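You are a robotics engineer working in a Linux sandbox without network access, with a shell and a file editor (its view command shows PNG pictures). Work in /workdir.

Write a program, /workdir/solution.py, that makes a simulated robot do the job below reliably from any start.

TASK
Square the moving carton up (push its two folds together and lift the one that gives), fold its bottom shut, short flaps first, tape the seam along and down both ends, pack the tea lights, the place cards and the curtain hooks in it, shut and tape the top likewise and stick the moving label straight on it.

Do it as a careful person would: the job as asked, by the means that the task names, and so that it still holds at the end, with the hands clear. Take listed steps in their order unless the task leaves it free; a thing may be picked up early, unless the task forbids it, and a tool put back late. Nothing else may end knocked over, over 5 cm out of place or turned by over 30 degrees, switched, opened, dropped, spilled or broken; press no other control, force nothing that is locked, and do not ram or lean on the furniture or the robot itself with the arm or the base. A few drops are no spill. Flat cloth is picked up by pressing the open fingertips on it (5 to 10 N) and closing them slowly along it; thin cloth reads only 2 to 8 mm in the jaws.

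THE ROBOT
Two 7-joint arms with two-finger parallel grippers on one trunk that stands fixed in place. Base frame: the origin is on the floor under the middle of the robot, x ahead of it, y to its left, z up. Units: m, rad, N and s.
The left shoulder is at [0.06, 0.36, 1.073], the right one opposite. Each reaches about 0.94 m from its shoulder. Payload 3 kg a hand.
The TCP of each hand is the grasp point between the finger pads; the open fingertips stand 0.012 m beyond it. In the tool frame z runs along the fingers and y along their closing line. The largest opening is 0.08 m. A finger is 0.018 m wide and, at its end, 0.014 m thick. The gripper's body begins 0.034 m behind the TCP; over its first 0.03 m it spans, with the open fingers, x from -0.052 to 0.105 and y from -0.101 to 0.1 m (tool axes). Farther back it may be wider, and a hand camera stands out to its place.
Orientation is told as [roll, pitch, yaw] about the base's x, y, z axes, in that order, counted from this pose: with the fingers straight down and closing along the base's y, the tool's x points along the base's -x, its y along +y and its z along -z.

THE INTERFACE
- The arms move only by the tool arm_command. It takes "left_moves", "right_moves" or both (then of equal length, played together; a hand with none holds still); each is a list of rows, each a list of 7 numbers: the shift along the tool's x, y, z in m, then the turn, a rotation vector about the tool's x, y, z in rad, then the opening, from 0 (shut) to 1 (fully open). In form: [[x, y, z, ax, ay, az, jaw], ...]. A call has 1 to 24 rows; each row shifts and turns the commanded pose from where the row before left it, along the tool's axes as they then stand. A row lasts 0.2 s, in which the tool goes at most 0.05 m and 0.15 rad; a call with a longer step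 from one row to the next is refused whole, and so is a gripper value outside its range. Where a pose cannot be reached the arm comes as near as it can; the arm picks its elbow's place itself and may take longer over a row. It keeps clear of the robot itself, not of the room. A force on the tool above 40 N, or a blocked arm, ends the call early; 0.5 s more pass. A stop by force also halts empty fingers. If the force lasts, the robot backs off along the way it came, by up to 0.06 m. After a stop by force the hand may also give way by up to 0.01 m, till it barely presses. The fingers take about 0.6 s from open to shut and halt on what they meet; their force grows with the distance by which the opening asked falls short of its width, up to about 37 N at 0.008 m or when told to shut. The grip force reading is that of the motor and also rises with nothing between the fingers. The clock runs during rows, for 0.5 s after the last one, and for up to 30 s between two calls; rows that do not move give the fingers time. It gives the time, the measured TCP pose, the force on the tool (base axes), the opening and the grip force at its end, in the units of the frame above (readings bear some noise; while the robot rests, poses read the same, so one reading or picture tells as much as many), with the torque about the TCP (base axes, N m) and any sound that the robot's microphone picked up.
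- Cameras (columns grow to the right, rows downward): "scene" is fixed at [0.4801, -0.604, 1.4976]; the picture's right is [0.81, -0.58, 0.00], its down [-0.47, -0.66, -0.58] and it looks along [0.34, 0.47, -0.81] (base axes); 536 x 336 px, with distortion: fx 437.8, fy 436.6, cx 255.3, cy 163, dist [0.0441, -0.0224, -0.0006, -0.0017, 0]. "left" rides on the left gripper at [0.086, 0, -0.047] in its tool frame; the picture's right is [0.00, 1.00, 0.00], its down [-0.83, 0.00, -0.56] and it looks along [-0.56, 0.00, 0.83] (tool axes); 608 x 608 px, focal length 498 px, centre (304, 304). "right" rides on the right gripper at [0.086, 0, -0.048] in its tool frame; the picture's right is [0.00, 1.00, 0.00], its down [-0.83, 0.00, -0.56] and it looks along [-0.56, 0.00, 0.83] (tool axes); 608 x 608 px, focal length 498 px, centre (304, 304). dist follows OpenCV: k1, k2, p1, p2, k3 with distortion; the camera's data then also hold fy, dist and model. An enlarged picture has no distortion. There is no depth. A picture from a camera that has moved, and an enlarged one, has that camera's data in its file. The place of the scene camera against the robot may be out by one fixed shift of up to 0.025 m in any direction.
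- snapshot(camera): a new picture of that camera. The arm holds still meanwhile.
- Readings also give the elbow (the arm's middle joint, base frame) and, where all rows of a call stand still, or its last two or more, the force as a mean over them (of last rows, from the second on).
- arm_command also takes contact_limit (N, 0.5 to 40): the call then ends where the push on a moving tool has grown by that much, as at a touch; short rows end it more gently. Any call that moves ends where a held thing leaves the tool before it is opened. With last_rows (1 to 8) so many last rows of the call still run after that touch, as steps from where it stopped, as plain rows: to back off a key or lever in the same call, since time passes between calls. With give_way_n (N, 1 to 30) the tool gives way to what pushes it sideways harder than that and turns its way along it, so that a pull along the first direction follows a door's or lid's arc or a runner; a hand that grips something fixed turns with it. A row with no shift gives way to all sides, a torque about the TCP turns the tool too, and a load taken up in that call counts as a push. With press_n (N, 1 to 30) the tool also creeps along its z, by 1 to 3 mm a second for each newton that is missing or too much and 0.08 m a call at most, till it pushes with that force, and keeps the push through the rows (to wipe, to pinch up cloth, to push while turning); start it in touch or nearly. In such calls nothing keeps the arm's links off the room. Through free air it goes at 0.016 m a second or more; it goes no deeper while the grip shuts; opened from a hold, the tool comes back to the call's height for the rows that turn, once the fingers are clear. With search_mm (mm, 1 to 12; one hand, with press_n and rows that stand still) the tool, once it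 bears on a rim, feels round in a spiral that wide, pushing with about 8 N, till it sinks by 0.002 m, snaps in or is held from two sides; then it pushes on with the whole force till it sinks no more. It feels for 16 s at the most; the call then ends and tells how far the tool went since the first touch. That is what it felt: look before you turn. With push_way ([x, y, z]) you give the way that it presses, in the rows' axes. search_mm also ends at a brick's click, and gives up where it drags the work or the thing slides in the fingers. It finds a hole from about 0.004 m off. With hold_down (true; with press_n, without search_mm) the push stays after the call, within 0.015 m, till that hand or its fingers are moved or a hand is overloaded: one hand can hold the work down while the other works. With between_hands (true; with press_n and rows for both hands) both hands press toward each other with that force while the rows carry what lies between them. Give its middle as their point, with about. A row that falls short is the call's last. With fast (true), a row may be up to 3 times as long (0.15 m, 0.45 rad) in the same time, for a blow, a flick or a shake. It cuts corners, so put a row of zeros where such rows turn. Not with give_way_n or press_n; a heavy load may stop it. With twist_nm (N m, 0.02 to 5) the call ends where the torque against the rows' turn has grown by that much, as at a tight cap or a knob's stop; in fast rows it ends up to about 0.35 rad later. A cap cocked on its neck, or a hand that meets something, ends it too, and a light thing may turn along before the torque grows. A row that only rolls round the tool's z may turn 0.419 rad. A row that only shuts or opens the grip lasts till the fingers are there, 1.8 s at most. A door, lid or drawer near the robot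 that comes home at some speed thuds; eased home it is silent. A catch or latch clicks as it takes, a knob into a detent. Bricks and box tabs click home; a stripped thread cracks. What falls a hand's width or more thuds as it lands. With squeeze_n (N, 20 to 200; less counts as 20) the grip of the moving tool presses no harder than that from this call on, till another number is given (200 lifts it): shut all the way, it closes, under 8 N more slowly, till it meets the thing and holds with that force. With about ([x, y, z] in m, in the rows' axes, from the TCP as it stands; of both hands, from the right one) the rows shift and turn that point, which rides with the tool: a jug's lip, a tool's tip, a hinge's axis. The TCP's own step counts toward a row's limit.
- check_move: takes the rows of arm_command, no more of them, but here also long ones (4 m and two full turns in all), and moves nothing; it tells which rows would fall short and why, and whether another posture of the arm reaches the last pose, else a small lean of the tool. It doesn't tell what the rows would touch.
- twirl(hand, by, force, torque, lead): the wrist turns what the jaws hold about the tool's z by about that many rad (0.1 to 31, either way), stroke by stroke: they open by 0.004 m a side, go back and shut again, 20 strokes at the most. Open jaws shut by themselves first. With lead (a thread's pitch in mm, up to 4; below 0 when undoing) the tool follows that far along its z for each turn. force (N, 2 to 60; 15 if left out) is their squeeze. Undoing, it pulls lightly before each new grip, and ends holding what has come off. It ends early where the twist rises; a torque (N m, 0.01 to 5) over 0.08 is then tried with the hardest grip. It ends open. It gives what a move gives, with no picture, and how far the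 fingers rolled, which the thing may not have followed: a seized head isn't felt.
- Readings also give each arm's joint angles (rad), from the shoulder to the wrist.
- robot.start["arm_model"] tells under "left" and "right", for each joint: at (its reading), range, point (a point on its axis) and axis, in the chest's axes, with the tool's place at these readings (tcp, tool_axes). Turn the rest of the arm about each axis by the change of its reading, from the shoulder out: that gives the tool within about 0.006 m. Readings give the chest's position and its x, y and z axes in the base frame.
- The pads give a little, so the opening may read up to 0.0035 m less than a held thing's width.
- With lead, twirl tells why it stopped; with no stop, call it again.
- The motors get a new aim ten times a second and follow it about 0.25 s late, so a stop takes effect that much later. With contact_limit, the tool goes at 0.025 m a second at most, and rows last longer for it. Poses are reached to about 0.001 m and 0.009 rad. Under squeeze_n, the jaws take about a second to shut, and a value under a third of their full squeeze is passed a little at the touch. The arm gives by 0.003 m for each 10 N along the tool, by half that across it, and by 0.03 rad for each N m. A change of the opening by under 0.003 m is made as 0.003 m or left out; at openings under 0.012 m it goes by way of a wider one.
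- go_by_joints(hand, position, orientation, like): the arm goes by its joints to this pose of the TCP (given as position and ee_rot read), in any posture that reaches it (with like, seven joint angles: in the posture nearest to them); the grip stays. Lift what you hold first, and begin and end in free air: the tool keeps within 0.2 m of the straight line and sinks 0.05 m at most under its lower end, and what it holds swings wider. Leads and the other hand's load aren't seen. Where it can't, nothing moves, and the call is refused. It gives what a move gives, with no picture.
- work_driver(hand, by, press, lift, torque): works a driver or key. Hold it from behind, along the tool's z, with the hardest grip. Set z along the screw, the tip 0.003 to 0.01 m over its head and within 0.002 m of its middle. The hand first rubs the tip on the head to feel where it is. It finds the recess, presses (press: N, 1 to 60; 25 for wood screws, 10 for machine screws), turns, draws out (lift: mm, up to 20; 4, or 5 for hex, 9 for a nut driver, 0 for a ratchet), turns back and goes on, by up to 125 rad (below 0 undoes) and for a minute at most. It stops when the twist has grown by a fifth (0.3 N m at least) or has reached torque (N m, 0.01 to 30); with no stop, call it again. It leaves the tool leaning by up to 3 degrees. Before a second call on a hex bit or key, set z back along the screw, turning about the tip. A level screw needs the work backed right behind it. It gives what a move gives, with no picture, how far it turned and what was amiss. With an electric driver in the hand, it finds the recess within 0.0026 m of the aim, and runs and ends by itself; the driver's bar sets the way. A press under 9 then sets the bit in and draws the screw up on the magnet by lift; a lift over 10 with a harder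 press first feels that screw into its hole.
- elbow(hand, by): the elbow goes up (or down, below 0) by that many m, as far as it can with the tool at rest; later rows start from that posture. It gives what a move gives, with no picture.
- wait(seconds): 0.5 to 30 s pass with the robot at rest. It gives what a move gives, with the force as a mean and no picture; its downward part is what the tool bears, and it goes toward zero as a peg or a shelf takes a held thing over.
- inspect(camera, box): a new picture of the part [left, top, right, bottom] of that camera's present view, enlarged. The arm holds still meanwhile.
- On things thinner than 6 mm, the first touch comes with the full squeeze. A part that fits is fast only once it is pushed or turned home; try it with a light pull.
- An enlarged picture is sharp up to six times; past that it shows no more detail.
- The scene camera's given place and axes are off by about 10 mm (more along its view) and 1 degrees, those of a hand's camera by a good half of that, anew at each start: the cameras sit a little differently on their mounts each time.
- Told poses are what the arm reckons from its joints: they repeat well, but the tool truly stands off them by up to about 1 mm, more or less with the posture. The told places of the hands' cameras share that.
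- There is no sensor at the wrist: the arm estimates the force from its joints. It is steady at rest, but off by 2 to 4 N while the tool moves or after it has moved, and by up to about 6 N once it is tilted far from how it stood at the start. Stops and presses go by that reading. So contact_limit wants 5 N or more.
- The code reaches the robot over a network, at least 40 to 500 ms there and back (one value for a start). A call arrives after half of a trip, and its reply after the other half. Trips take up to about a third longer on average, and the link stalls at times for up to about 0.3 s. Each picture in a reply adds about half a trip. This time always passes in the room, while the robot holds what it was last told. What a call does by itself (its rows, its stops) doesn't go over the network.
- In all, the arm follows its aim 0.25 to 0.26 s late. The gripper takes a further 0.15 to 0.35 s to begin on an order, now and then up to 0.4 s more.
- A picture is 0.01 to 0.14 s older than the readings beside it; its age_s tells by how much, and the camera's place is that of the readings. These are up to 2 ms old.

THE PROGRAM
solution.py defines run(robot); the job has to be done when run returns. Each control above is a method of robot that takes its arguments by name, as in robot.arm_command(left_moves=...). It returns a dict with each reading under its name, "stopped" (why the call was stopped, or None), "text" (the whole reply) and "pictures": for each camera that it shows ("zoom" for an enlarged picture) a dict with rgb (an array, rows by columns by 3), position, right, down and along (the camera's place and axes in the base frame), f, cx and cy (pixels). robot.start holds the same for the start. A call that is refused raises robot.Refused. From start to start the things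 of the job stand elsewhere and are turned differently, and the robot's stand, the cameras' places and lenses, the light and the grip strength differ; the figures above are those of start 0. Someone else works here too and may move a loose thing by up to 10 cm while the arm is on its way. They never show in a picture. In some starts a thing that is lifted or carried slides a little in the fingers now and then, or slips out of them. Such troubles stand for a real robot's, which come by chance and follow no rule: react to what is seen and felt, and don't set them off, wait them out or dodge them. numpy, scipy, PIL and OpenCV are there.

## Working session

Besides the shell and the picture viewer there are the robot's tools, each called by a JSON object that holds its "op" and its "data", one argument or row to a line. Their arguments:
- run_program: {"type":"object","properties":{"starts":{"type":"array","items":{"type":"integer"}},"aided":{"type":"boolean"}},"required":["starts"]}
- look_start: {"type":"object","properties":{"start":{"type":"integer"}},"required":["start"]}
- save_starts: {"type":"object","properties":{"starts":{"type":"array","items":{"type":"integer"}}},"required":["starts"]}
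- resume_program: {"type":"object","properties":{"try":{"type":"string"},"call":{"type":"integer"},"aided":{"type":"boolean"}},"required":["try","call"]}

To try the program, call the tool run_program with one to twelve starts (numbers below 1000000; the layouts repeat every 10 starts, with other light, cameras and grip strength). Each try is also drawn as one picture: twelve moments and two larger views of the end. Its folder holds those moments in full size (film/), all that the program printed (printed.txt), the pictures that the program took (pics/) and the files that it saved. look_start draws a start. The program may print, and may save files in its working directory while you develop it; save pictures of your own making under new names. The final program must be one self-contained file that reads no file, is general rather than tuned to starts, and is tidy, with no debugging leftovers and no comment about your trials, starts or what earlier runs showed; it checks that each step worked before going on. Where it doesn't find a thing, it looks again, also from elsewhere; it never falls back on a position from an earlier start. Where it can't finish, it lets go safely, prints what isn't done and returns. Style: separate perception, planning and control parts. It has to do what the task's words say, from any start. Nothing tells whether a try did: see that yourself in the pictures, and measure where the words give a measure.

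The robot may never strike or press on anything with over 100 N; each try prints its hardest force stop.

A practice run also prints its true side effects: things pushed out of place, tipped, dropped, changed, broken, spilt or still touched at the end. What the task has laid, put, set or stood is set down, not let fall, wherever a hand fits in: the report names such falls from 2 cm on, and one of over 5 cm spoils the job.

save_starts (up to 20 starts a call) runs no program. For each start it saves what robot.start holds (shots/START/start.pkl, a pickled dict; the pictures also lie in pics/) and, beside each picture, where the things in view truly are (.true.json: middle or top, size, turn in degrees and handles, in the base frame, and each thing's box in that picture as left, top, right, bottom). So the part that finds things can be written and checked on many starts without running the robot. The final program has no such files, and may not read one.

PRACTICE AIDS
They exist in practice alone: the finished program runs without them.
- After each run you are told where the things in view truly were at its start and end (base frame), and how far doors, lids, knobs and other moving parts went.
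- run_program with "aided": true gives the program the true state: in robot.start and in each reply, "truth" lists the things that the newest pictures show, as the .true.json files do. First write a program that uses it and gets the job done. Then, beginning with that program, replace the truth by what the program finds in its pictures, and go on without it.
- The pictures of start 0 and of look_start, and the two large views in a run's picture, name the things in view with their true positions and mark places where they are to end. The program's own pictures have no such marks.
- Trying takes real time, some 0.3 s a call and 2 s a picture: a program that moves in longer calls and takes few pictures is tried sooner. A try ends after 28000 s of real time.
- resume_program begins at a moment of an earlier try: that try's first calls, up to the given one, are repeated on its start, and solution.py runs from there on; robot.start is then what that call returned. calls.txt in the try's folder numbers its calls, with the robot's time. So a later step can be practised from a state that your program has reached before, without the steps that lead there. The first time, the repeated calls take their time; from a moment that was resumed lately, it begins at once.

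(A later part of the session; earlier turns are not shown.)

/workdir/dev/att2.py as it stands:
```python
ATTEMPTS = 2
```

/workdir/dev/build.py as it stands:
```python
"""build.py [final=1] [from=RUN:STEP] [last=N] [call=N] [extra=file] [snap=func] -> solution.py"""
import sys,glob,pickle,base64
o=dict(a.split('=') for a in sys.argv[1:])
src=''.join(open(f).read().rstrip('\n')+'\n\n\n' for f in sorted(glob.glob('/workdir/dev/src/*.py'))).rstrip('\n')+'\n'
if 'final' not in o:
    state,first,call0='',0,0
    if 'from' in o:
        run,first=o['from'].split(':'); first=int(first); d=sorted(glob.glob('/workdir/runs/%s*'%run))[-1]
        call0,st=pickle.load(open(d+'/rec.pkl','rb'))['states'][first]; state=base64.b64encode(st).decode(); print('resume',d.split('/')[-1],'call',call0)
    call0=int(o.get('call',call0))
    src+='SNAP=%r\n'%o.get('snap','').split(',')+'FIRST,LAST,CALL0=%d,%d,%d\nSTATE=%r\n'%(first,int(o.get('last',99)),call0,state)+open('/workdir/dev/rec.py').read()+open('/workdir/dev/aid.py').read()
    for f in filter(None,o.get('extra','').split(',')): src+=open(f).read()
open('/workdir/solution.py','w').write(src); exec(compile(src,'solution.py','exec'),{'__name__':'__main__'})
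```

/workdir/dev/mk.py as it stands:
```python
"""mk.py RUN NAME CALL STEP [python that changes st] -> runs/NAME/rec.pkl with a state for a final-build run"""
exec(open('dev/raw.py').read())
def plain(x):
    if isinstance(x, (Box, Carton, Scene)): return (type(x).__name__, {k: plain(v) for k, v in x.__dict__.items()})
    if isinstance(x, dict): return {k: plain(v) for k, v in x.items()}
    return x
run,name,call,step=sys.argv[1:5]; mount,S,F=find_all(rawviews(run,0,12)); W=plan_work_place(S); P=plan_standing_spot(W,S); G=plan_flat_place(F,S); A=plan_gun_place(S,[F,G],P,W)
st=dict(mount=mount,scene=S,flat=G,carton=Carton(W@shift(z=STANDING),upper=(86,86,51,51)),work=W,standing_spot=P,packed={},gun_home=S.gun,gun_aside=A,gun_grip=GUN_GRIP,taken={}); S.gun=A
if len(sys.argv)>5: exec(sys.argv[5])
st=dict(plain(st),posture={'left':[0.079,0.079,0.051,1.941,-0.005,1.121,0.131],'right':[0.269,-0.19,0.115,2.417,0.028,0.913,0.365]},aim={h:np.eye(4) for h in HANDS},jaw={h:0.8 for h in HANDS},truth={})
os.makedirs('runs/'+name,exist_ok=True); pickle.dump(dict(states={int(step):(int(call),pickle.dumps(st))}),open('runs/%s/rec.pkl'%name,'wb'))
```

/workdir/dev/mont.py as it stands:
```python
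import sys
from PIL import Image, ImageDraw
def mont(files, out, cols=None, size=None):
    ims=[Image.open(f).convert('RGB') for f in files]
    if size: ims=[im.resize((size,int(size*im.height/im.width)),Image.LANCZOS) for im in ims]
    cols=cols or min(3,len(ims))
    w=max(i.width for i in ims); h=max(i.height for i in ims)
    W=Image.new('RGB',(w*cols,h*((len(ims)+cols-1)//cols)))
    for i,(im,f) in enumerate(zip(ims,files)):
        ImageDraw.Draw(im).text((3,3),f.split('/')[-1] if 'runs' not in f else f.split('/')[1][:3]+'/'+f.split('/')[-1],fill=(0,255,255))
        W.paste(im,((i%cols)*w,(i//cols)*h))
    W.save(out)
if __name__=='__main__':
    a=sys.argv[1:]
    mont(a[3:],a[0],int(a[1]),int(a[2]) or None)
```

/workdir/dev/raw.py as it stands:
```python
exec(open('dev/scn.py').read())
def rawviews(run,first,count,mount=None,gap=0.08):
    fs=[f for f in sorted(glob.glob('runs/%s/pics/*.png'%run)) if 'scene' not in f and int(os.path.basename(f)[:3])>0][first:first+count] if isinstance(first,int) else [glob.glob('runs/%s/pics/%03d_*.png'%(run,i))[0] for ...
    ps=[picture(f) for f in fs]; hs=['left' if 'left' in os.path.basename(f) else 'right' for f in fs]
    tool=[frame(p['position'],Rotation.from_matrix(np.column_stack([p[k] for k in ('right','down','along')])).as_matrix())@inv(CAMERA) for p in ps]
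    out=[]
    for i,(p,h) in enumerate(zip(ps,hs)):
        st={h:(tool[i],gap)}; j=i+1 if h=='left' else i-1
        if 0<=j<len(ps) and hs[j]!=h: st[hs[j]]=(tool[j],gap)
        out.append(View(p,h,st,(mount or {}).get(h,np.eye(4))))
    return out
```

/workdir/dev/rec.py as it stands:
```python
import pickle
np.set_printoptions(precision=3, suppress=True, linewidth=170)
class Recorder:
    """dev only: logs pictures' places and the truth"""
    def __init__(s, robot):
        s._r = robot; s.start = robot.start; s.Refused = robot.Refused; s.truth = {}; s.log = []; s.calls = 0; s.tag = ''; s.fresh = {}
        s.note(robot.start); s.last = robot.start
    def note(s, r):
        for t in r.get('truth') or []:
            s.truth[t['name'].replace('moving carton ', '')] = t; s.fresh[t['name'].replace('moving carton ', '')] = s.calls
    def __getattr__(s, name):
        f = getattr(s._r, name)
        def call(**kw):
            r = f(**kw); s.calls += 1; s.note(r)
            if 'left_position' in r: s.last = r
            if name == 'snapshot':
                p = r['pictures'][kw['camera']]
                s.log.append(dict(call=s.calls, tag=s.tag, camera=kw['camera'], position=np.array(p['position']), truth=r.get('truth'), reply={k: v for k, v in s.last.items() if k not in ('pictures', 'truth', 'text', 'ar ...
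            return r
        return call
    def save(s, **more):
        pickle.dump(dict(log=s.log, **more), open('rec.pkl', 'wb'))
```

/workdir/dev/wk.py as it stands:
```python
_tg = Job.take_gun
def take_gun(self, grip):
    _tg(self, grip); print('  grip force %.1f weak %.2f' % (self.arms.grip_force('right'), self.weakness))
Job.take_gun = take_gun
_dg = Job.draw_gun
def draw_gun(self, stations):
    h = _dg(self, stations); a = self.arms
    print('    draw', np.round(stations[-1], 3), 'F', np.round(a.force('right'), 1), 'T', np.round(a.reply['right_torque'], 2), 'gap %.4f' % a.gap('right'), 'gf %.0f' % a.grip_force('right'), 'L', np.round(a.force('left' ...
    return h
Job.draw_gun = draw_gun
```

```bash
cd /workdir; sed -n '/== 7/,$p' runs/129_start157/log.txt | cut -c1-200; for s in 144 145 148 149 150 151 152 153; do echo "== $s"; sed -n '/== 8/,/== 9/p' runs/127_start$s/log.txt | grep 'draw_gun' | head -4 | cut -c1-120; done
```

```text
== 7 fold the long bottom flaps (call 112, 297 s)
   #114 slide_by_flap:1868  gap 0.0034 
  carton p33,34 s0.63 (0.640 -0.262 0.871|-5) moved (-0 -2 0.2) c92 [86 86 37 -1] err (1 -2 0.2) c-0 [-2, 2, 0, 0] tilt 90
   #125 fold_long_flaps:1943  r F[ 0 -1  8] e[0 0 3] 
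  carton p35,36 s0.64 (0.638 -0.263 0.871|-4) moved (-2 -0 0.3) c91 [86 86 50 49] err (-0 -1 -0.5) c-1 [-2, -2, -2, 0] tilt 90
== 8 tape the bottom (call 133, 366 s)
  tape gun p37 r0.12 s0.79 moved (1 -0 -0.0) err (-122 16 0.4)
   #139 take:1771  gap 0.0220 
  grip force 19.9 weak 1.00
  held gun p38 s0.79 [  0.   -2.2 -20.8] -6.4 true [  0.   -2.1 -23. ] -6.7
  carton p39 s0.64 (0.638 -0.264 0.871|-4) moved (-0 -2 0.0) c92 [86 86 47 47] err (-0 -2 -0.5) c+0 [-2, -2, -5, -1] tilt 90
   #150 start_tape:2089  l F[ 3 -1 11] e[ 0 -1  7] 
   #151 start_tape:2090  l F[ 2 -2 11] e[ 0 -1  7] 
   #152 draw_gun:2079  l F[ 0  0 12] e[-1 -1  7] r F[ 6  0 -3] e[1 0 0] 
    draw [ 0.111 -0.045 86.   ] F [ 5.7  0.1 -3.4] T [ 0.09 -0.61  0.1 ] gap 0.0225 gf 20 L [ 0. -0. 12.] 
   #153 draw_gun:2079  l F[-1  0 11] e[-2 -2  7] rip
    draw [ 0.111 -0.045 85.    22.     0.004] F [ 4.9  0.2 -3.3] T [-0.03 -0.98 -0.26] gap 0.0311 gf 20 L [-1. -0. 11.]  rip
   #154 draw_gun:2079  l F[-3  0 13] e[-3 -2  7] rip
    draw [ 0.107  0.    78.    22.     0.005] F [ 5.4 -0.7 -2.4] T [-0.11 -1.04 -0.2 ] gap 0.0318 gf 20 L [-3.  0. 13.]  rip, rip
   #155 draw_gun:2079  l F[ 3 -2 13] e[ 0 -1  7] rip
    draw [ 0.03   0.008 76.     0.     0.003] F [1.  0.3 2.4] T [ 0.16 -0.42 -0.14] gap 0.0274 gf 20 L [ 3. -2. 13.]  rip, rip
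  carton p40 s0.65 (0.638 -0.262 0.871|-5) moved (1 2 -0.1) c91 [90 90 90 90] err (1 -0 0.4) c-1 [0, 0, 0, 0] tilt 90
   #160 finish_tape:2104  l F[-3  2 20] e[ 0 -1 13] 
   #161 draw_gun:2079  l F[-3  2 20] e[ 0 -1 13] rip
    draw [-0.015  0.008 76.     0.     0.003] F [ 1.4 -0.3  5.6] T [-0.23 -0.52 -0.01] gap 0.0272 gf 20 L [-3.  2. 20.]  rip
   #162 draw_gun:2079  l F[-3  2 21] e[ 0 -1 13] rip
    draw [-0.06   0.008 76.     0.     0.003] F [ 2.2 -1.   4.9] T [-0.25 -0.45 -0.12] gap 0.0270 gf 20 L [-3.  2. 21.]  rip, rip
   #163 draw_gun:2079  l F[-3  1 20] e[ 0 -1 13] rip
    draw [-0.108  0.008 66.     0.     0.003] F [ 0.3 -0.8  3.7] T [ 0.   -0.27 -0.16] gap 0.0245 gf 20 L [-3.  1. 20.]  rip, rip
   #165 draw_gun:2079  l F[-3  2 21] e[ 0 -1 13] r LIM4 q[-0.5 -0.5 0.2 3.  1.5 1.6 -0.3] rip
    draw [-0.133 -0.008 34.     0.     0.003] F [ 0.6 -0.4 -2.7] T [0.08 0.22 0.  ] gap 0.0225 gf 20 L [-3.  2. 21.]  rip
   #166 draw_gun:2079  l F[ 0  2 21] e[ 1  0 13] r LIM4 q[-0.5 -0.3 0.3 3.  1.6 1.6 -0.9] rip
    draw [ -0.114  -0.037  28.    -18.      0.004] F [-5.5  1.  -2.5] T [ 0.12  1.05 -0.14] gap 0.0318 gf 20 L [-0.  2. 21.]  rip, rip
   #167 finish_tape:2108  l F[-1  1 19] e[ 1  0 13] r LIM4 q[-0.5 -0.8 0.2 2.9 1.5 1.7 0.1] snap
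  carton p41 s0.52 (0.639 -0.264 0.871|-5) moved (0 -2 -0.7) c92 [90 90 90 90] err (0 -3 -1.3) c+0 [0, 0, 0, 0] tilt 90
  tape p42 r0.01 s0.72 moved (-7 2 1.0) 
== 144
   #160 draw_gun:2079  l F[-3  4  8] e[-1 -1  6] rip
   #161 draw_gun:2079  l F[-4  4  8] e[-2 -1  6] r F[ 5 -1 -4] e[ 2 -1  0] 
   #162 draw_gun:2079  l F[-5  3  8] e[-3 -2  6] rip
   #163 draw_gun:2079  l F[-1  3  7] e[ 0 -1  6] rip
== 145
   #176 draw_gun:2079  l F[ 2 -2 10] e[-1 -1  7] rip
   #177 draw_gun:2079  l F[ 1 -2 11] e[-1 -1  7] 
   #178 draw_gun:2079  l F[ 1 -3 10] e[-1 -1  7] rip
   #179 draw_gun:2079  l F[ 3 -2 10] e[ 0 -1  7] r F[1 1 7] e[0 0 3] rip
== 148
   #152 draw_gun:2079  l F[-2  1 11] e[-1 -1  8] r F[ 5  0 -5] e[ 2 -1  2] rip
   #153 draw_gun:2079  l F[-2  1 11] e[-1 -1  8] r F[ 4  0 -6] e[ 2 -1  2] 
   #154 draw_gun:2079  l F[ 0  0 10] e[ 0 -1  8] rip
   #155 draw_gun:2079  l F[ 1  0 10] e[ 0 -1  7] r F[1 0 8] e[0 0 6] rip
== 149
   #152 draw_gun:2079  l F[-4  0 12] e[-1 -1  8] r F[ 7  1 -4] e[2 0 1] rip
   #153 draw_gun:2079  l F[-4  0 12] e[-1 -1  8] r F[ 7  2 -4] e[ 2 -1  1] 
   #154 draw_gun:2079  l F[-3  0 12] e[-2 -2  8] r F[ 7  1 -2] e[2 0 1] rip
   #155 draw_gun:2079  l F[-1  0 11] e[-1 -1  8] r F[ 2  2 11] e[0 0 6] rip
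== 150
   #152 draw_gun:2079  l F[-2  2 14] e[-1 -1  7] r F[ 4 -1 -6] e[1 0 1] rip
   #153 draw_gun:2079  l F[-3  2 14] e[-1 -1  8] r F[ 4  0 -6] e[ 2 -1  2] 
   #154 draw_gun:2079  l F[-1  0 14] e[-1 -2  7] rip
   #155 draw_gun:2079  l F[-1  1 13] e[ 0 -1  7] rip
== 151
   #152 draw_gun:2079  l F[-3  2 12] e[-1 -2  7] r F[12  2 -6] e[ 2 -1  1] rip
   #153 draw_gun:2079  l F[-2  2 12] e[-1 -2  7] r F[11  2 -5] e[ 2 -1  1] 
   #154 draw_gun:2079  l F[-3  0 11] e[ 0 -2  7] r F[10  2 -3] e[1 0 3] rip
   #155 draw_gun:2079  l F[-2  1 11] e[ 0 -1  7] r F[8 2 7] e[0 0 5] rip
== 152
   #160 draw_gun:2079  l F[ 0  1 12] e[-1 -1  7] r F[ 4 -2 -6] e[ 1 -1  0] rip
   #161 draw_gun:2079  l F[-1  1 12] e[-2 -1  7] r F[ 3 -3 -8] e[ 2 -1  1] 
   #162 draw_gun:2079  l F[-3  1 13] e[-2 -2  7] r F[ 4 -2 -7] e[ 2 -1  0] rip
   #163 draw_gun:2079  l F[ 2  0 12] e[ 0 -1  8] rip
== 153
   #160 draw_gun:2079  l F[-2 -3 12] e[-1 -1  7] r F[ 6  2 -4] e[1 0 1] rip
   #161 draw_gun:2079  l F[-2 -3 12] e[-1 -1  7] r F[ 5  3 -4] e[2 0 1] 
   #162 draw_gun:2079  l F[-2 -4 10] e[ 0 -1  7] r F[5 1 0] e[1 0 3] rip
   #163 draw_gun:2079  l F[-2 -3  9] e[ 0 -1  7] r F[0 1 8] e[0 0 5] rip
```

```bash
cd /workdir; python3 dev/mk.py 128_start157 f157 125 8 "st['carton']=find_carton(rawviews(run,[152,153],mount=mount),Carton(W@shift(z=STANDING),corner=92,upper=(86,86,50,50))); print(place(st['carton'].pose),heading(st['carton'].pose),st['carton'].corner,st['carton'].upper)"; grep -n "def rawviews" -A18 dev/raw.py; python3 dev/build.py from=f157:8 last=9 extra=dev/wk.py,dev/att2.py
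```

```text
2:def rawviews(run,first,count,mount=None,gap=0.08):
3-    fs=[f for f in sorted(glob.glob('runs/%s/pics/*.png'%run)) if 'scene' not in f and int(os.path.basename(f)[:3])>0][first:first+count] if isinstance(first,int) else [glob.glob('runs/%s/pics/%03d_*.png'%(run,i))[0] for i in first]
4-    ps=[picture(f) for f in fs]; hs=['left' if 'left' in os.path.basename(f) else 'right' for f in fs]
5-    tool=[frame(p['position'],Rotation.from_matrix(np.column_stack([p[k] for k in ('right','down','along')])).as_matrix())@inv(CAMERA) for p in ps]
6-    out=[]
7-    for i,(p,h) in enumerate(zip(ps,hs)):
8-        st={h:(tool[i],gap)}; j=i+1 if h=='left' else i-1
9-        if 0<=j<len(ps) and hs[j]!=h: st[hs[j]]=(tool[j],gap)
10-        out.append(View(p,h,st,(mount or {}).get(h,np.eye(4))))
11-    return outTraceback (most recent call last):
  File "/workdir/dev/mk.py", line 9, in <module>
    if len(sys.argv)>5: exec(sys.argv[5])
                        ~~~~^^^^^^^^^^^^^
  File "<string>", line 1, in <module>
TypeError: rawviews() missing 1 required positional argument: 'count'
Traceback (most recent call last):
  File "/workdir/dev/build.py", line 8, in <module>
    run,first=o['from'].split(':'); first=int(first); d=sorted(glob.glob('/workdir/runs/%s*'%run))[-1]
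                                                        ~~~~~~~~~~~~~~~~~~~~~~~~~~~~~~~~~~~~~~~~~~^^^^
IndexError: list index out of range
```

```bash
cd /workdir; python3 dev/mk.py 128_start157 f157 125 8 "st['carton']=find_carton(rawviews(run,[152,153],2,mount,0.02),Carton(W@shift(z=STANDING),corner=92,upper=(86,86,50,50))); print(place(st['carton'].pose),heading(st['carton'].pose),st['carton'].corner,st['carton'].upper)" && python3 dev/build.py from=f157:8 last=9 extra=dev/wk.py,dev/att2.py
```

```text
[ 0.639 -0.264  0.871] -4.677424150681266 91.35054857888164 (np.float64(86.00003992225203), np.float64(86.00021642438304), np.float64(50.10305931743328), np.float64(49.015009196037795))
resume f157 call 125
```

{"op": "resume_program", "data": {
  "try": "128_start157",
  "call": 125,
  "aided": true
}}

```text
start 157: the program ran to its end; ended at 634 s after 122 calls; force stops 0; side effects: tape gun is still touched; picture: runs/130_start157/film.png
truly, at the start (base frame, m): moving carton middle [0.733, -0.237, 0.742], turned -98.0 degrees; tea lights middle [0.66, -0.034, 0.77], turned -4.0 degrees; moving carton inside top [0.689, -0.231, 0.823], turned -98.0 degrees; place cards middle [0.632, 0.085, 0.764], turned -90.0 degrees; curtain hooks middle [0.718, 0.085, 0.766], turned -81.0 degrees; moving label middle [0.851, 0.044, 0.824], turned -86.0 degrees; moving carton back bottom flap middle [0.621, -0.383, 0.751], turned to 0.0 degrees (shut 90.0, open 0.0); black felt board middle [0.77, 0.049, 0.744], turned -86.0 degrees; moving carton front bottom flap middle [0.643, -0.225, 0.742], turned to 0.0 degrees (shut 90.0, open 0.0); moving carton left bottom flap middle [0.651, -0.196, 0.748], turned to 0.0 degrees (shut 90.0,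 open 0.0); moving carton right bottom flap middle [0.621, -0.414, 0.745], turned to -0.0 degrees (shut 90.0, open 0.0); label feeder middle [0.877, 0.046, 0.786], turned -86.0 degrees; moving carton back wall middle [0.711, -0.396, 0.751], turned to 178.0 degrees (shut 90.0, open 0.0); moving carton left wall middle [0.737, -0.208, 0.748], turned to 2.0 degrees (shut 90.0, open 0.0); moving carton right wall middle [0.707, -0.426, 0.745], turned to 2.0 degrees (shut 90.0, open 0.0); moving carton back top flap middle [0.802, -0.408, 0.751], turned to 0.0 degrees (shut 90.0, open 0.0)
truly, at the end (base frame, m): moving carton middle [0.645, -0.175, 0.871], turned 176.0 degrees; tea lights middle [0.66, -0.034, 0.77], turned -4.0 degrees; moving carton inside top [0.64, -0.256, 0.916], turned 176.0 degrees; place cards middle [0.632, 0.085, 0.764], turned -90.0 degrees; curtain hooks middle [0.718, 0.085, 0.766], turned -81.0 degrees; moving label middle [0.851, 0.044, 0.824], turned -86.0 degrees; red tape gun middle [0.648, -0.46, 1.139], turned -4.0 degrees; moving carton back bottom flap middle [0.637, -0.298, 0.922], turned to 90.1 degrees (shut 90.0, open 0.0); moving carton back wall middle [0.634, -0.338, 0.871], turned to 90.2 degrees (shut 90.0, open 0.0); moving carton right bottom flap middle [0.569, -0.252, 0.918], turned to 89.9 degrees (shut 90.0, open 0.0); moving carton left bottom flap middle [0.711, -0.261, 0.918], turned to 89.9 degrees (shut 90.0, open 0.0); moving carton front bottom flap middle [0.642, -0.215, 0.922], turned to 90.2 degrees (shut 90.0, open 0.0); moving carton right wall middle [0.528, -0.249, 0.871], turned to 89.8 degrees (shut 90.0, open 0.0); moving carton left wall middle [0.751, -0.264, 0.871], turned to 89.8 degrees (shut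 90.0, open 0.0); moving carton back top flap middle [0.634, -0.338, 0.78], turned to 0.8 degrees (shut 90.0, open 0.0); moving carton right top flap middle [0.528, -0.249, 0.784], turned to -0.0 degrees (shut 90.0, open 0.0)
truly, parts that move: moving carton back bottom flap turns from 90 (shut) to 0 (open) degrees: 0 at the start, -3.9 to 90.3 on the way, 90.1 at the end; moving carton front bottom flap turns from 90 (shut) to 0 (open) degrees: 0 at the start, -0.3 to 90.3 on the way, 90.2 at the end; moving carton left bottom flap turns from 90 (shut) to 0 (open) degrees: 0 at the start, 0 to 97.4 on the way, 89.9 at the end; moving carton right bottom flap turns from 90 (shut) to 0 (open) degrees: -0 at the start, -0 to 97.1 on the way, 89.9 at the end; moving carton back wall turns from 90 (shut) to 0 (open) degrees: 178 at the start, 45 to 178 on the way, 90.2 at the end; moving carton left wall turns from 90 (shut) to 0 (open) degrees: 2 at the start, 2 to 135 on the way, 89.8 at the end; moving carton right wall turns from 90 (shut) to 0 (open) degrees: 2 at the start, 2 to 135 on the way, 89.8 at the end; moving carton back top flap turns from 90 (shut) to 0 (open) degrees: 0 at the start, -0.2 to 4.7 on the way, 0.8 at the end
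OK | Could not tape the bottom: the strip did not stick all the way
```

```bash
cd /workdir; grep -v 'draw_gun:' runs/130_start157/log.txt | cut -c1-170
```

```text
== 8 tape the bottom (call 125, 356 s)
  tape gun p0 r0.12 s0.78 moved (1 -1 0.2) err (-120 15 0.3)
   #131 take:1771  gap 0.0220 
  grip force 19.9 weak 1.00
  held gun p1 s0.79 [ -0.   -3.  -19.4] -6.2 true [  0.   -2.4 -21.7] -6.3
  carton p2 s0.62 (0.638 -0.264 0.871|-5) moved (-0 -0 0.0) c92 [86 86 46 47] err (1 -1 0.4) c-0 [-2, -2, -6, -1] tilt 90
   #142 start_tape:2089  l F[ 2  0 12] e[ 0 -1  7] 
   #143 start_tape:2090  l F[ 2 -1 12] e[0 0 7] 
    draw [ 0.111 -0.045 86.   ] F [ 5.   1.3 -4.1] T [ 0.13 -0.59  0.  ] gap 0.0225 gf 21 L [-0.  0. 12.]  rip
    draw [ 0.111 -0.045 85.    22.     0.004] F [ 6.1 -1.4 -3.5] T [-0.08 -1.   -0.1 ] gap 0.0311 gf 20 L [-2. -1. 13.] 
    draw [ 0.107  0.    78.    22.     0.005] F [ 6.7  0.  -4.3] T [ 0.08 -0.99 -0.15] gap 0.0316 gf 20 L [-4. -0. 13.]  rip, rip
    draw [ 0.03   0.008 76.     0.     0.003] F [1.8 0.4 3.7] T [-0.06 -0.35 -0.08] gap 0.0279 gf 20 L [ 5. -1. 11.] 
  carton p3 s0.65 (0.639 -0.265 0.871|-6) moved (1 -1 -1.0) c92 [90 90 90 90] err (1 -2 -0.7) c+0 [0, 0, 0, 36] tilt 90
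   #152 finish_tape:2104  l F[-5  3 18] e[ 0 -1 13] 
    draw [-0.015  0.008 76.     0.     0.003] F [2.1 1.4 4.5] T [ 0.11 -0.61 -0.27] gap 0.0272 gf 19 L [-5.  2. 19.] 
    draw [-0.06   0.008 76.     0.     0.003] F [ 2.6 -0.7  2.5] T [ 0.07 -0.36 -0.16] gap 0.0273 gf 20 L [-6.  4. 19.]  snap
    draw [-0.108  0.008 66.     0.     0.003] F [1.2 0.9 1.1] T [ 0.16 -0.27 -0.13] gap 0.0249 gf 20 L [-5.  2. 19.] 
    draw [-0.133 -0.008 34.     0.     0.003] F [ 0.7 -0.2 -3. ] T [ 0.16  0.26 -0.14] gap 0.0227 gf 20 L [-5.  2. 19.] 
    draw [ -0.114  -0.037  28.    -18.      0.004] F [-5.4  0.1 -2.9] T [ 0.02  1.02 -0.03] gap 0.0321 gf 20 L [-1.  1. 18.]  rip, rip
   #159 finish_tape:2108  l F[-2  1 19] e[ 1 -1 13] r LIM4 q[-0.8 -0.9 0.4 3.  1.6 1.9 0.1] snap
   !! #162 the strip did not stick all the way ['tape:2135'] [ 0.3  0.6  0.5  1.5  0.1  0.9 -1.1] [-0.6  0.1  0.1  2.   1.3  1.8  0.1]
Could not tape the bottom: the strip did not stick all the way
  carton p4,5 s0.50 (0.691 -0.282 0.871|9) moved (52 -17 14.6) c91 [90 90 90 90] err (1 -1 -0.1) c-1 [1, 1, 37, 42] tilt 90
  tape gun p6 r0.12 s0.77 moved (18 5 0.1) err (-122 15 0.4)
  tape gun p7 r0.12 s0.77 moved (1 1 0.1) err (-121 16 0.4)
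   #187 take:1771  gap 0.0220 
  grip force 19.9 weak 1.00
   #191 set_down:1784  TOUCH 
  tape gun p8 r0.12 s0.79 moved (0 -2 0.2) err (-120 16 0.3)
   #198 clasp:1880  l F[-2 13  1] e[2 6 0] r F[  2 -12   1] e[ 0 -7  0] 
   #199 clasp:1882  l F[ 0 13  0] e[ 3  6 -1] r F[ -1 -13   1] e[ 0 -6 -1] 
   #200 unclasp:1887  l F[ 0 15 -1] e[4 6 0] r F[ -1 -12   3] e[ 0 -6  0] 
  carton p9,10 s0.51 (0.640 -0.259 0.871|-4) moved (0 1 1.2) c89 [90 90 90 90] err (1 -0 0.2) c-1 [2, 2, 38, 42] tilt 90
  tape gun p11 r0.12 s0.77 moved (-1 -1 -0.1) err (-121 15 0.2)
   #212 take:1771  gap 0.0220 
  grip force 20.5 weak 1.00
  held gun p12 s0.78 [  0.   -2.4 -20.3] -6.3 true [  0.   -1.6 -21.7] -6.4
  carton p13 s0.54 (0.639 -0.259 0.871|-5) moved (-1 0 -1.0) c91 [90 90 90 90] err (-0 -0 -0.8) c+0 [2, 2, 38, 42] tilt 90
   #223 start_tape:2089  l F[ 4 -2 10] e[ 0 -1  7] 
   #224 start_tape:2090  l F[ 4 -1 12] e[ 0 -1  7] 
    draw [ 0.111 -0.045 86.   ] F [ 5.8 -0.1 -3.3] T [ 0.04 -0.48  0.11] gap 0.0225 gf 20 L [ 2.  1. 12.] 
    draw [ 0.111 -0.045 85.    22.     0.004] F [ 6.1 -0.8 -3. ] T [-0.06 -0.93 -0.05] gap 0.0312 gf 20 L [ 0.  1. 12.]  rip
    draw [ 0.107  0.    78.    22.     0.005] F [ 6.5  1.  -3.7] T [-0.04 -1.   -0.13] gap 0.0318 gf 20 L [-3.  2. 12.]  rip, rip
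    draw [ 0.03   0.008 76.     0.     0.003] F [1.9 0.5 2.6] T [ 0.19 -0.27 -0.01] gap 0.0274 gf 20 L [ 2. -0. 11.]  rip, rip
  carton p14 s0.68 (0.640 -0.258 0.871|-5) moved (0 1 0.3) c90 [90 90 90 90] err (1 -1 -0.5) c+0 [0, 0, 0, 0] tilt 90
   #233 finish_tape:2104  l F[-3  2 19] e[ 0 -1 13] 
    draw [-0.015  0.008 76.     0.     0.003] F [ 2.4 -0.8  5.2] T [-0.09 -0.34  0.02] gap 0.0273 gf 20 L [-2.  1. 19.]  rip
    draw [-0.06   0.008 76.     0.     0.003] F [1.9 0.2 3.9] T [-0.09 -0.51 -0.14] gap 0.0272 gf 20 L [-3.  2. 19.]  rip, rip
    draw [-0.108  0.008 66.     0.     0.003] F [0.3 1.  3.2] T [ 0.06 -0.19 -0.05] gap 0.0246 gf 20 L [-2.  1. 19.]  rip, rip, rip
    draw [-0.133 -0.008 34.     0.     0.003] F [-0.5 -0.8 -3.3] T [ 0.13  0.23 -0.27] gap 0.0228 gf 20 L [-2.  0. 19.]  rip
    draw [ -0.114  -0.037  28.    -18.      0.004] F [-5.5  1.2 -2.4] T [ 0.06  0.92 -0.06] gap 0.0316 gf 20 L [ 0.  1. 19.]  rip, rip
   #240 finish_tape:2108  l F[-1  0 17] e[ 1 -1 13] r LIM4 q[-0.8 -0.9 0.5 2.9 1.6 2.  0.1] snap
  carton p15 s0.55 (0.640 -0.258 0.871|-5) moved (-0 -0 -0.3) c90 [90 90 90 90] err (1 -1 -0.8) c+1 [0, 0, 0, 0] tilt 90
  tape p16 r0.01 s0.71 moved (-3 1 1.1) 
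```

```bash
cd /workdir; P=runs/130_start157/pics; ls $P | grep png | tr '\n' ' '; F=($(ls $P/*.png)); python3 dev/mont.py v/a.png 3 608 ${F[1]} ${F[3]} ${F[4]} ${F[12]} ${F[14]} ${F[15]}; ls runs/130_start157/film
```

```text
154_right.png 158_right.png 169_left.png 171_left.png 182_left.png 212_left.png 213_right.png 216_right.png 219_right.png 232_right.png 242_left.png 243_right.png 246_right.png 257_left.png 259_left.png 270_left.png 285_left.png 286_left.png 00_0s.png
01_45s.png
02_64s.png
03_93s.png
04_120s.png
05_149s.png
06_206s.png
07_276s.png
08_362s.png
09_448s.png
10_528s.png
11_634s.png
```

```bash
cd /workdir; P=runs/130_start157/pics; python3 dev/mont.py v/a.png 3 608 $P/169_left.png $P/182_left.png $P/212_left.png $P/257_left.png $P/270_left.png $P/285_left.png
```

```text
(no output)
```

View /workdir/v/a.png

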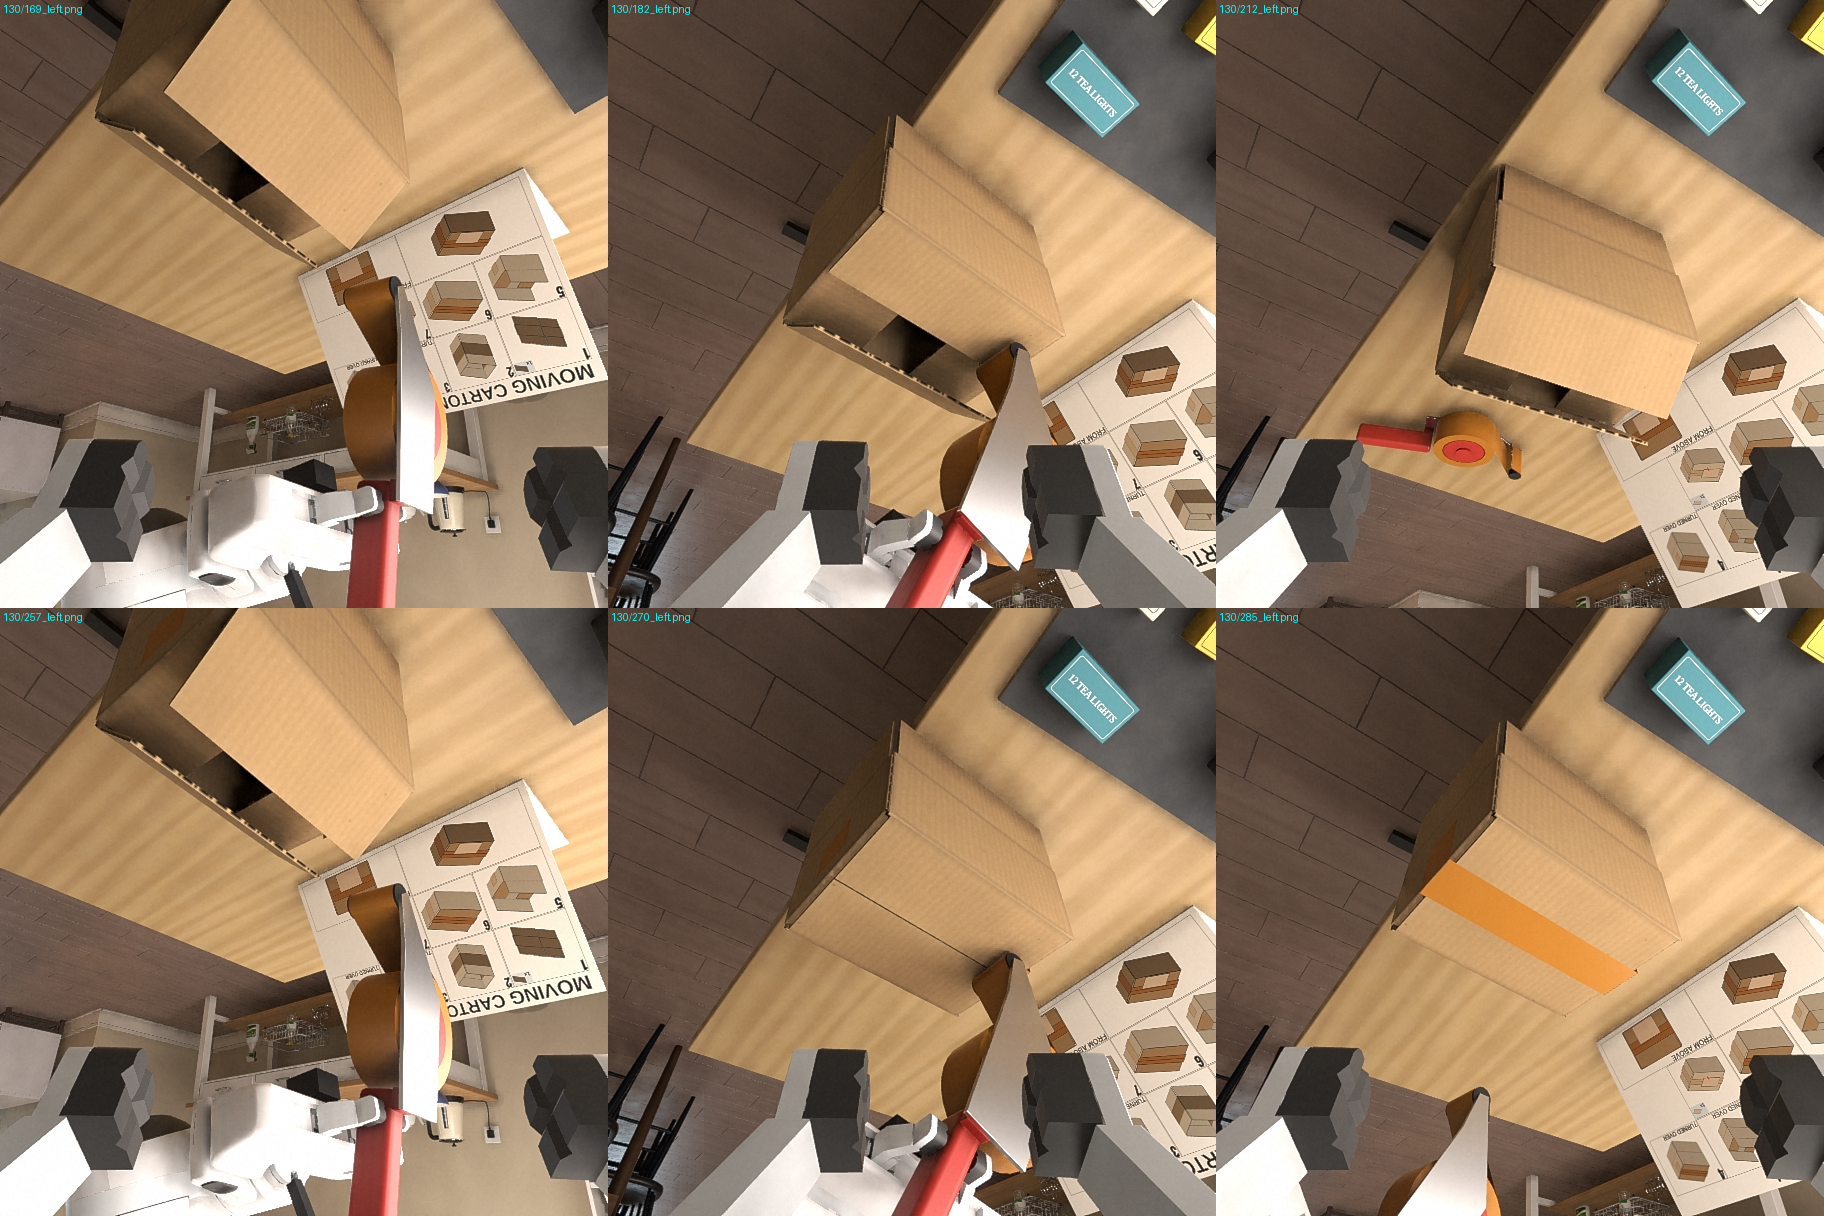

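```bash
cd /workdir; grep -h "held gun" runs/12[17]_start*/log.txt runs/11[0-9]_start*/log.txt 2>/dev/null | cut -c1-100 | awk '{$1="";$2="";$3="";$4=""; print}' | sort -t']' -k2 -n | uniq | awk 'NR%2' | head -50
```

```text
    [ -0. -2.9 -21.3] -6.6 true [ -0. -2.4 -22.3] -6.6
    [ 0. -2. -19.7] -6.4 true [ 0. -1.6 -22. ] -6.5
    [ -0. -2.6 -18.2] -6.1 true [ 0. -1.6 -19.6] -6.0
    [ 0. -2.8 -18.7] -5.9 true [ 0. -3. -19.2] -5.9
    [ 0. -2.1 -18.5] -5.8 true [ 0. -2.8 -19.5] -6.0
    [ 0. -0.2 -17.9] -5.7 true [ 0. -0.3 -21.1] -6.4
    [ -0. -0.7 -16.3] -5.6 true [ 0. -0.8 -19.5] -6.1
    [ 0. 1.2 -16.7] -5.4 true [ -0. 0.6 -17.7] -5.9
    [ -0. -1.5 -10.8] -3.7 true [ 0. -0.7 -12.3] -3.7
    [ 0. -1. -1.7] -0.4 true [ 0. 0.3 -2.8] -0.9
    [-0. -0.7 -0.9] -0.3 true [0. 0.4 0.2] -0.1
    [-0. -0.8 0.2] -0.2 true [-0. -1.1 -0.1] -0.1
    [-0. -0.6 2.4] -0.1 true [-0. 0.3 -1.2] -0.6
    [ 0. -0.2 2.6] 0.0 true [ 0. -0.7 -0.6] -0.2
    [-0. -0.1 0.1] -0.0 true [-0. 0.3 -2. ] -0.4
    [ 0. -0. -0.1] 0.1 true [ 0. 0.5 -0.1] 0.0
    [ 0. -2.7 -0. ] 0.1 true [-0. -1.9 -1. ] -0.1
    [-0. -1.3 1.8] 0.1 true [-0. -0.6 -1.4] -0.4
    [ 0. -0.2 2.4] 0.2 true [ 0. -0.5 -0.2] -0.0
    [ 0. -0.8 -0.2] 0.2 true [ 0. -1.2 -1.1] -0.4
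    [ 0. -1.3 0.1] 0.2 true [-0. -1.5 0.9] 0.4
    [ 0. -2.1 1. ] 0.2 true [-0. -2.5 -2.1] -0.4
    [0. 1. 2.7] 0.2 true [0. 0.7 2.1] 0.3
    [ 0. -0.5 0.9] 0.3 true [0. 0. 0.6] 0.3
    [ 0. -1.6 1.2] 0.3 true [-0. -0.4 1. ] 0.3
    [ 0. -2.3 1.8] 0.3 true [-0. -2.2 0.2] 0.3
    [-0. -0.3 1.1] 0.3 true [ 0. -0. 0.] -0.2
    [0. 0.3 2.3] 0.3 true [-0. -0.5 2.1] 0.3
    [ 0. -1. 1.4] 0.5 true [ 0. -0.8 -0.5] -0.1
```

```bash
cd /workdir && cp dev/final_126.py solution.py && ls dev dev/src && wc -l dev/src/*.py && diff -r dev/src dev/src_126 && echo same
```

```text
dev:
aid.py
att2.py
base0.py
build.py
cal
cf.py
col.pkl
e1.py
e2.py
e3.py
e4.py
ed.py
edge.py
fin.py
final_113.py
final_117.py
final_122.py
final_123.py
final_124.py
final_126.py
gl.sh
gs.py
gunlog.py
hard1.pkl
hard2.pkl
ik.py
kin.py
lay.py
lib1.py
lib2.py
lint.py
mk.py
mont.py
off.py
old_views.py
one.py
packcases1.pkl
packcases2.pkl
raw.py
rec.py
scn.py
show.py
src
src_080
src_085
src_092
src_096
src_097
src_102
src_107
src_112
src_113
src_117
src_121
src_123
src_124
src_126
sv.py
t1.py
t10.py
t11.py
t12.py
t13.py
t14.py
t15.py
t16.py
t17.py
t18.py
t19.py
t2.py
t20.py
t21.py
t22.py
t23.py
t24.py
t25.py
t26.py
t27.py
t28.py
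t29.py
t3.py
t30.py
t31.py
t32.py
t33.py
t34.py
t35.py
t36.py
t37.py
t38.py
t39.py
t4.py
t40.py
t41.py
t42.py
t43.py
t44.py
t45.py
t46.py
t47.py
t48.py
t49.py
t5.py
t50.py
t51.py
t52.py
t53.py
t54.py
t55.py
t56.py
t57.py
t58.py
t59.py
t6.py
t60.py
t61.py
t62.py
t63.py
t64.py
t65.py
t7.py
t8.py
t9.py
tilt.py
two.py
util.py
wk.py
x1.py
x2.py
x3.py
x4.py
x5.py
x6.py
x7.py
x8.py

dev/src:
0a_geometry.py
0b_models.py
1a_views.py
1b_finders.py
2_planning.py
3_control.py
4_job.py
   152 dev/src/0a_geometry.py
   139 dev/src/0b_models.py
   264 dev/src/1a_views.py
   297 dev/src/1b_finders.py
   575 dev/src/2_planning.py
   171 dev/src/3_control.py
   728 dev/src/4_job.py
  2326 total
same
```

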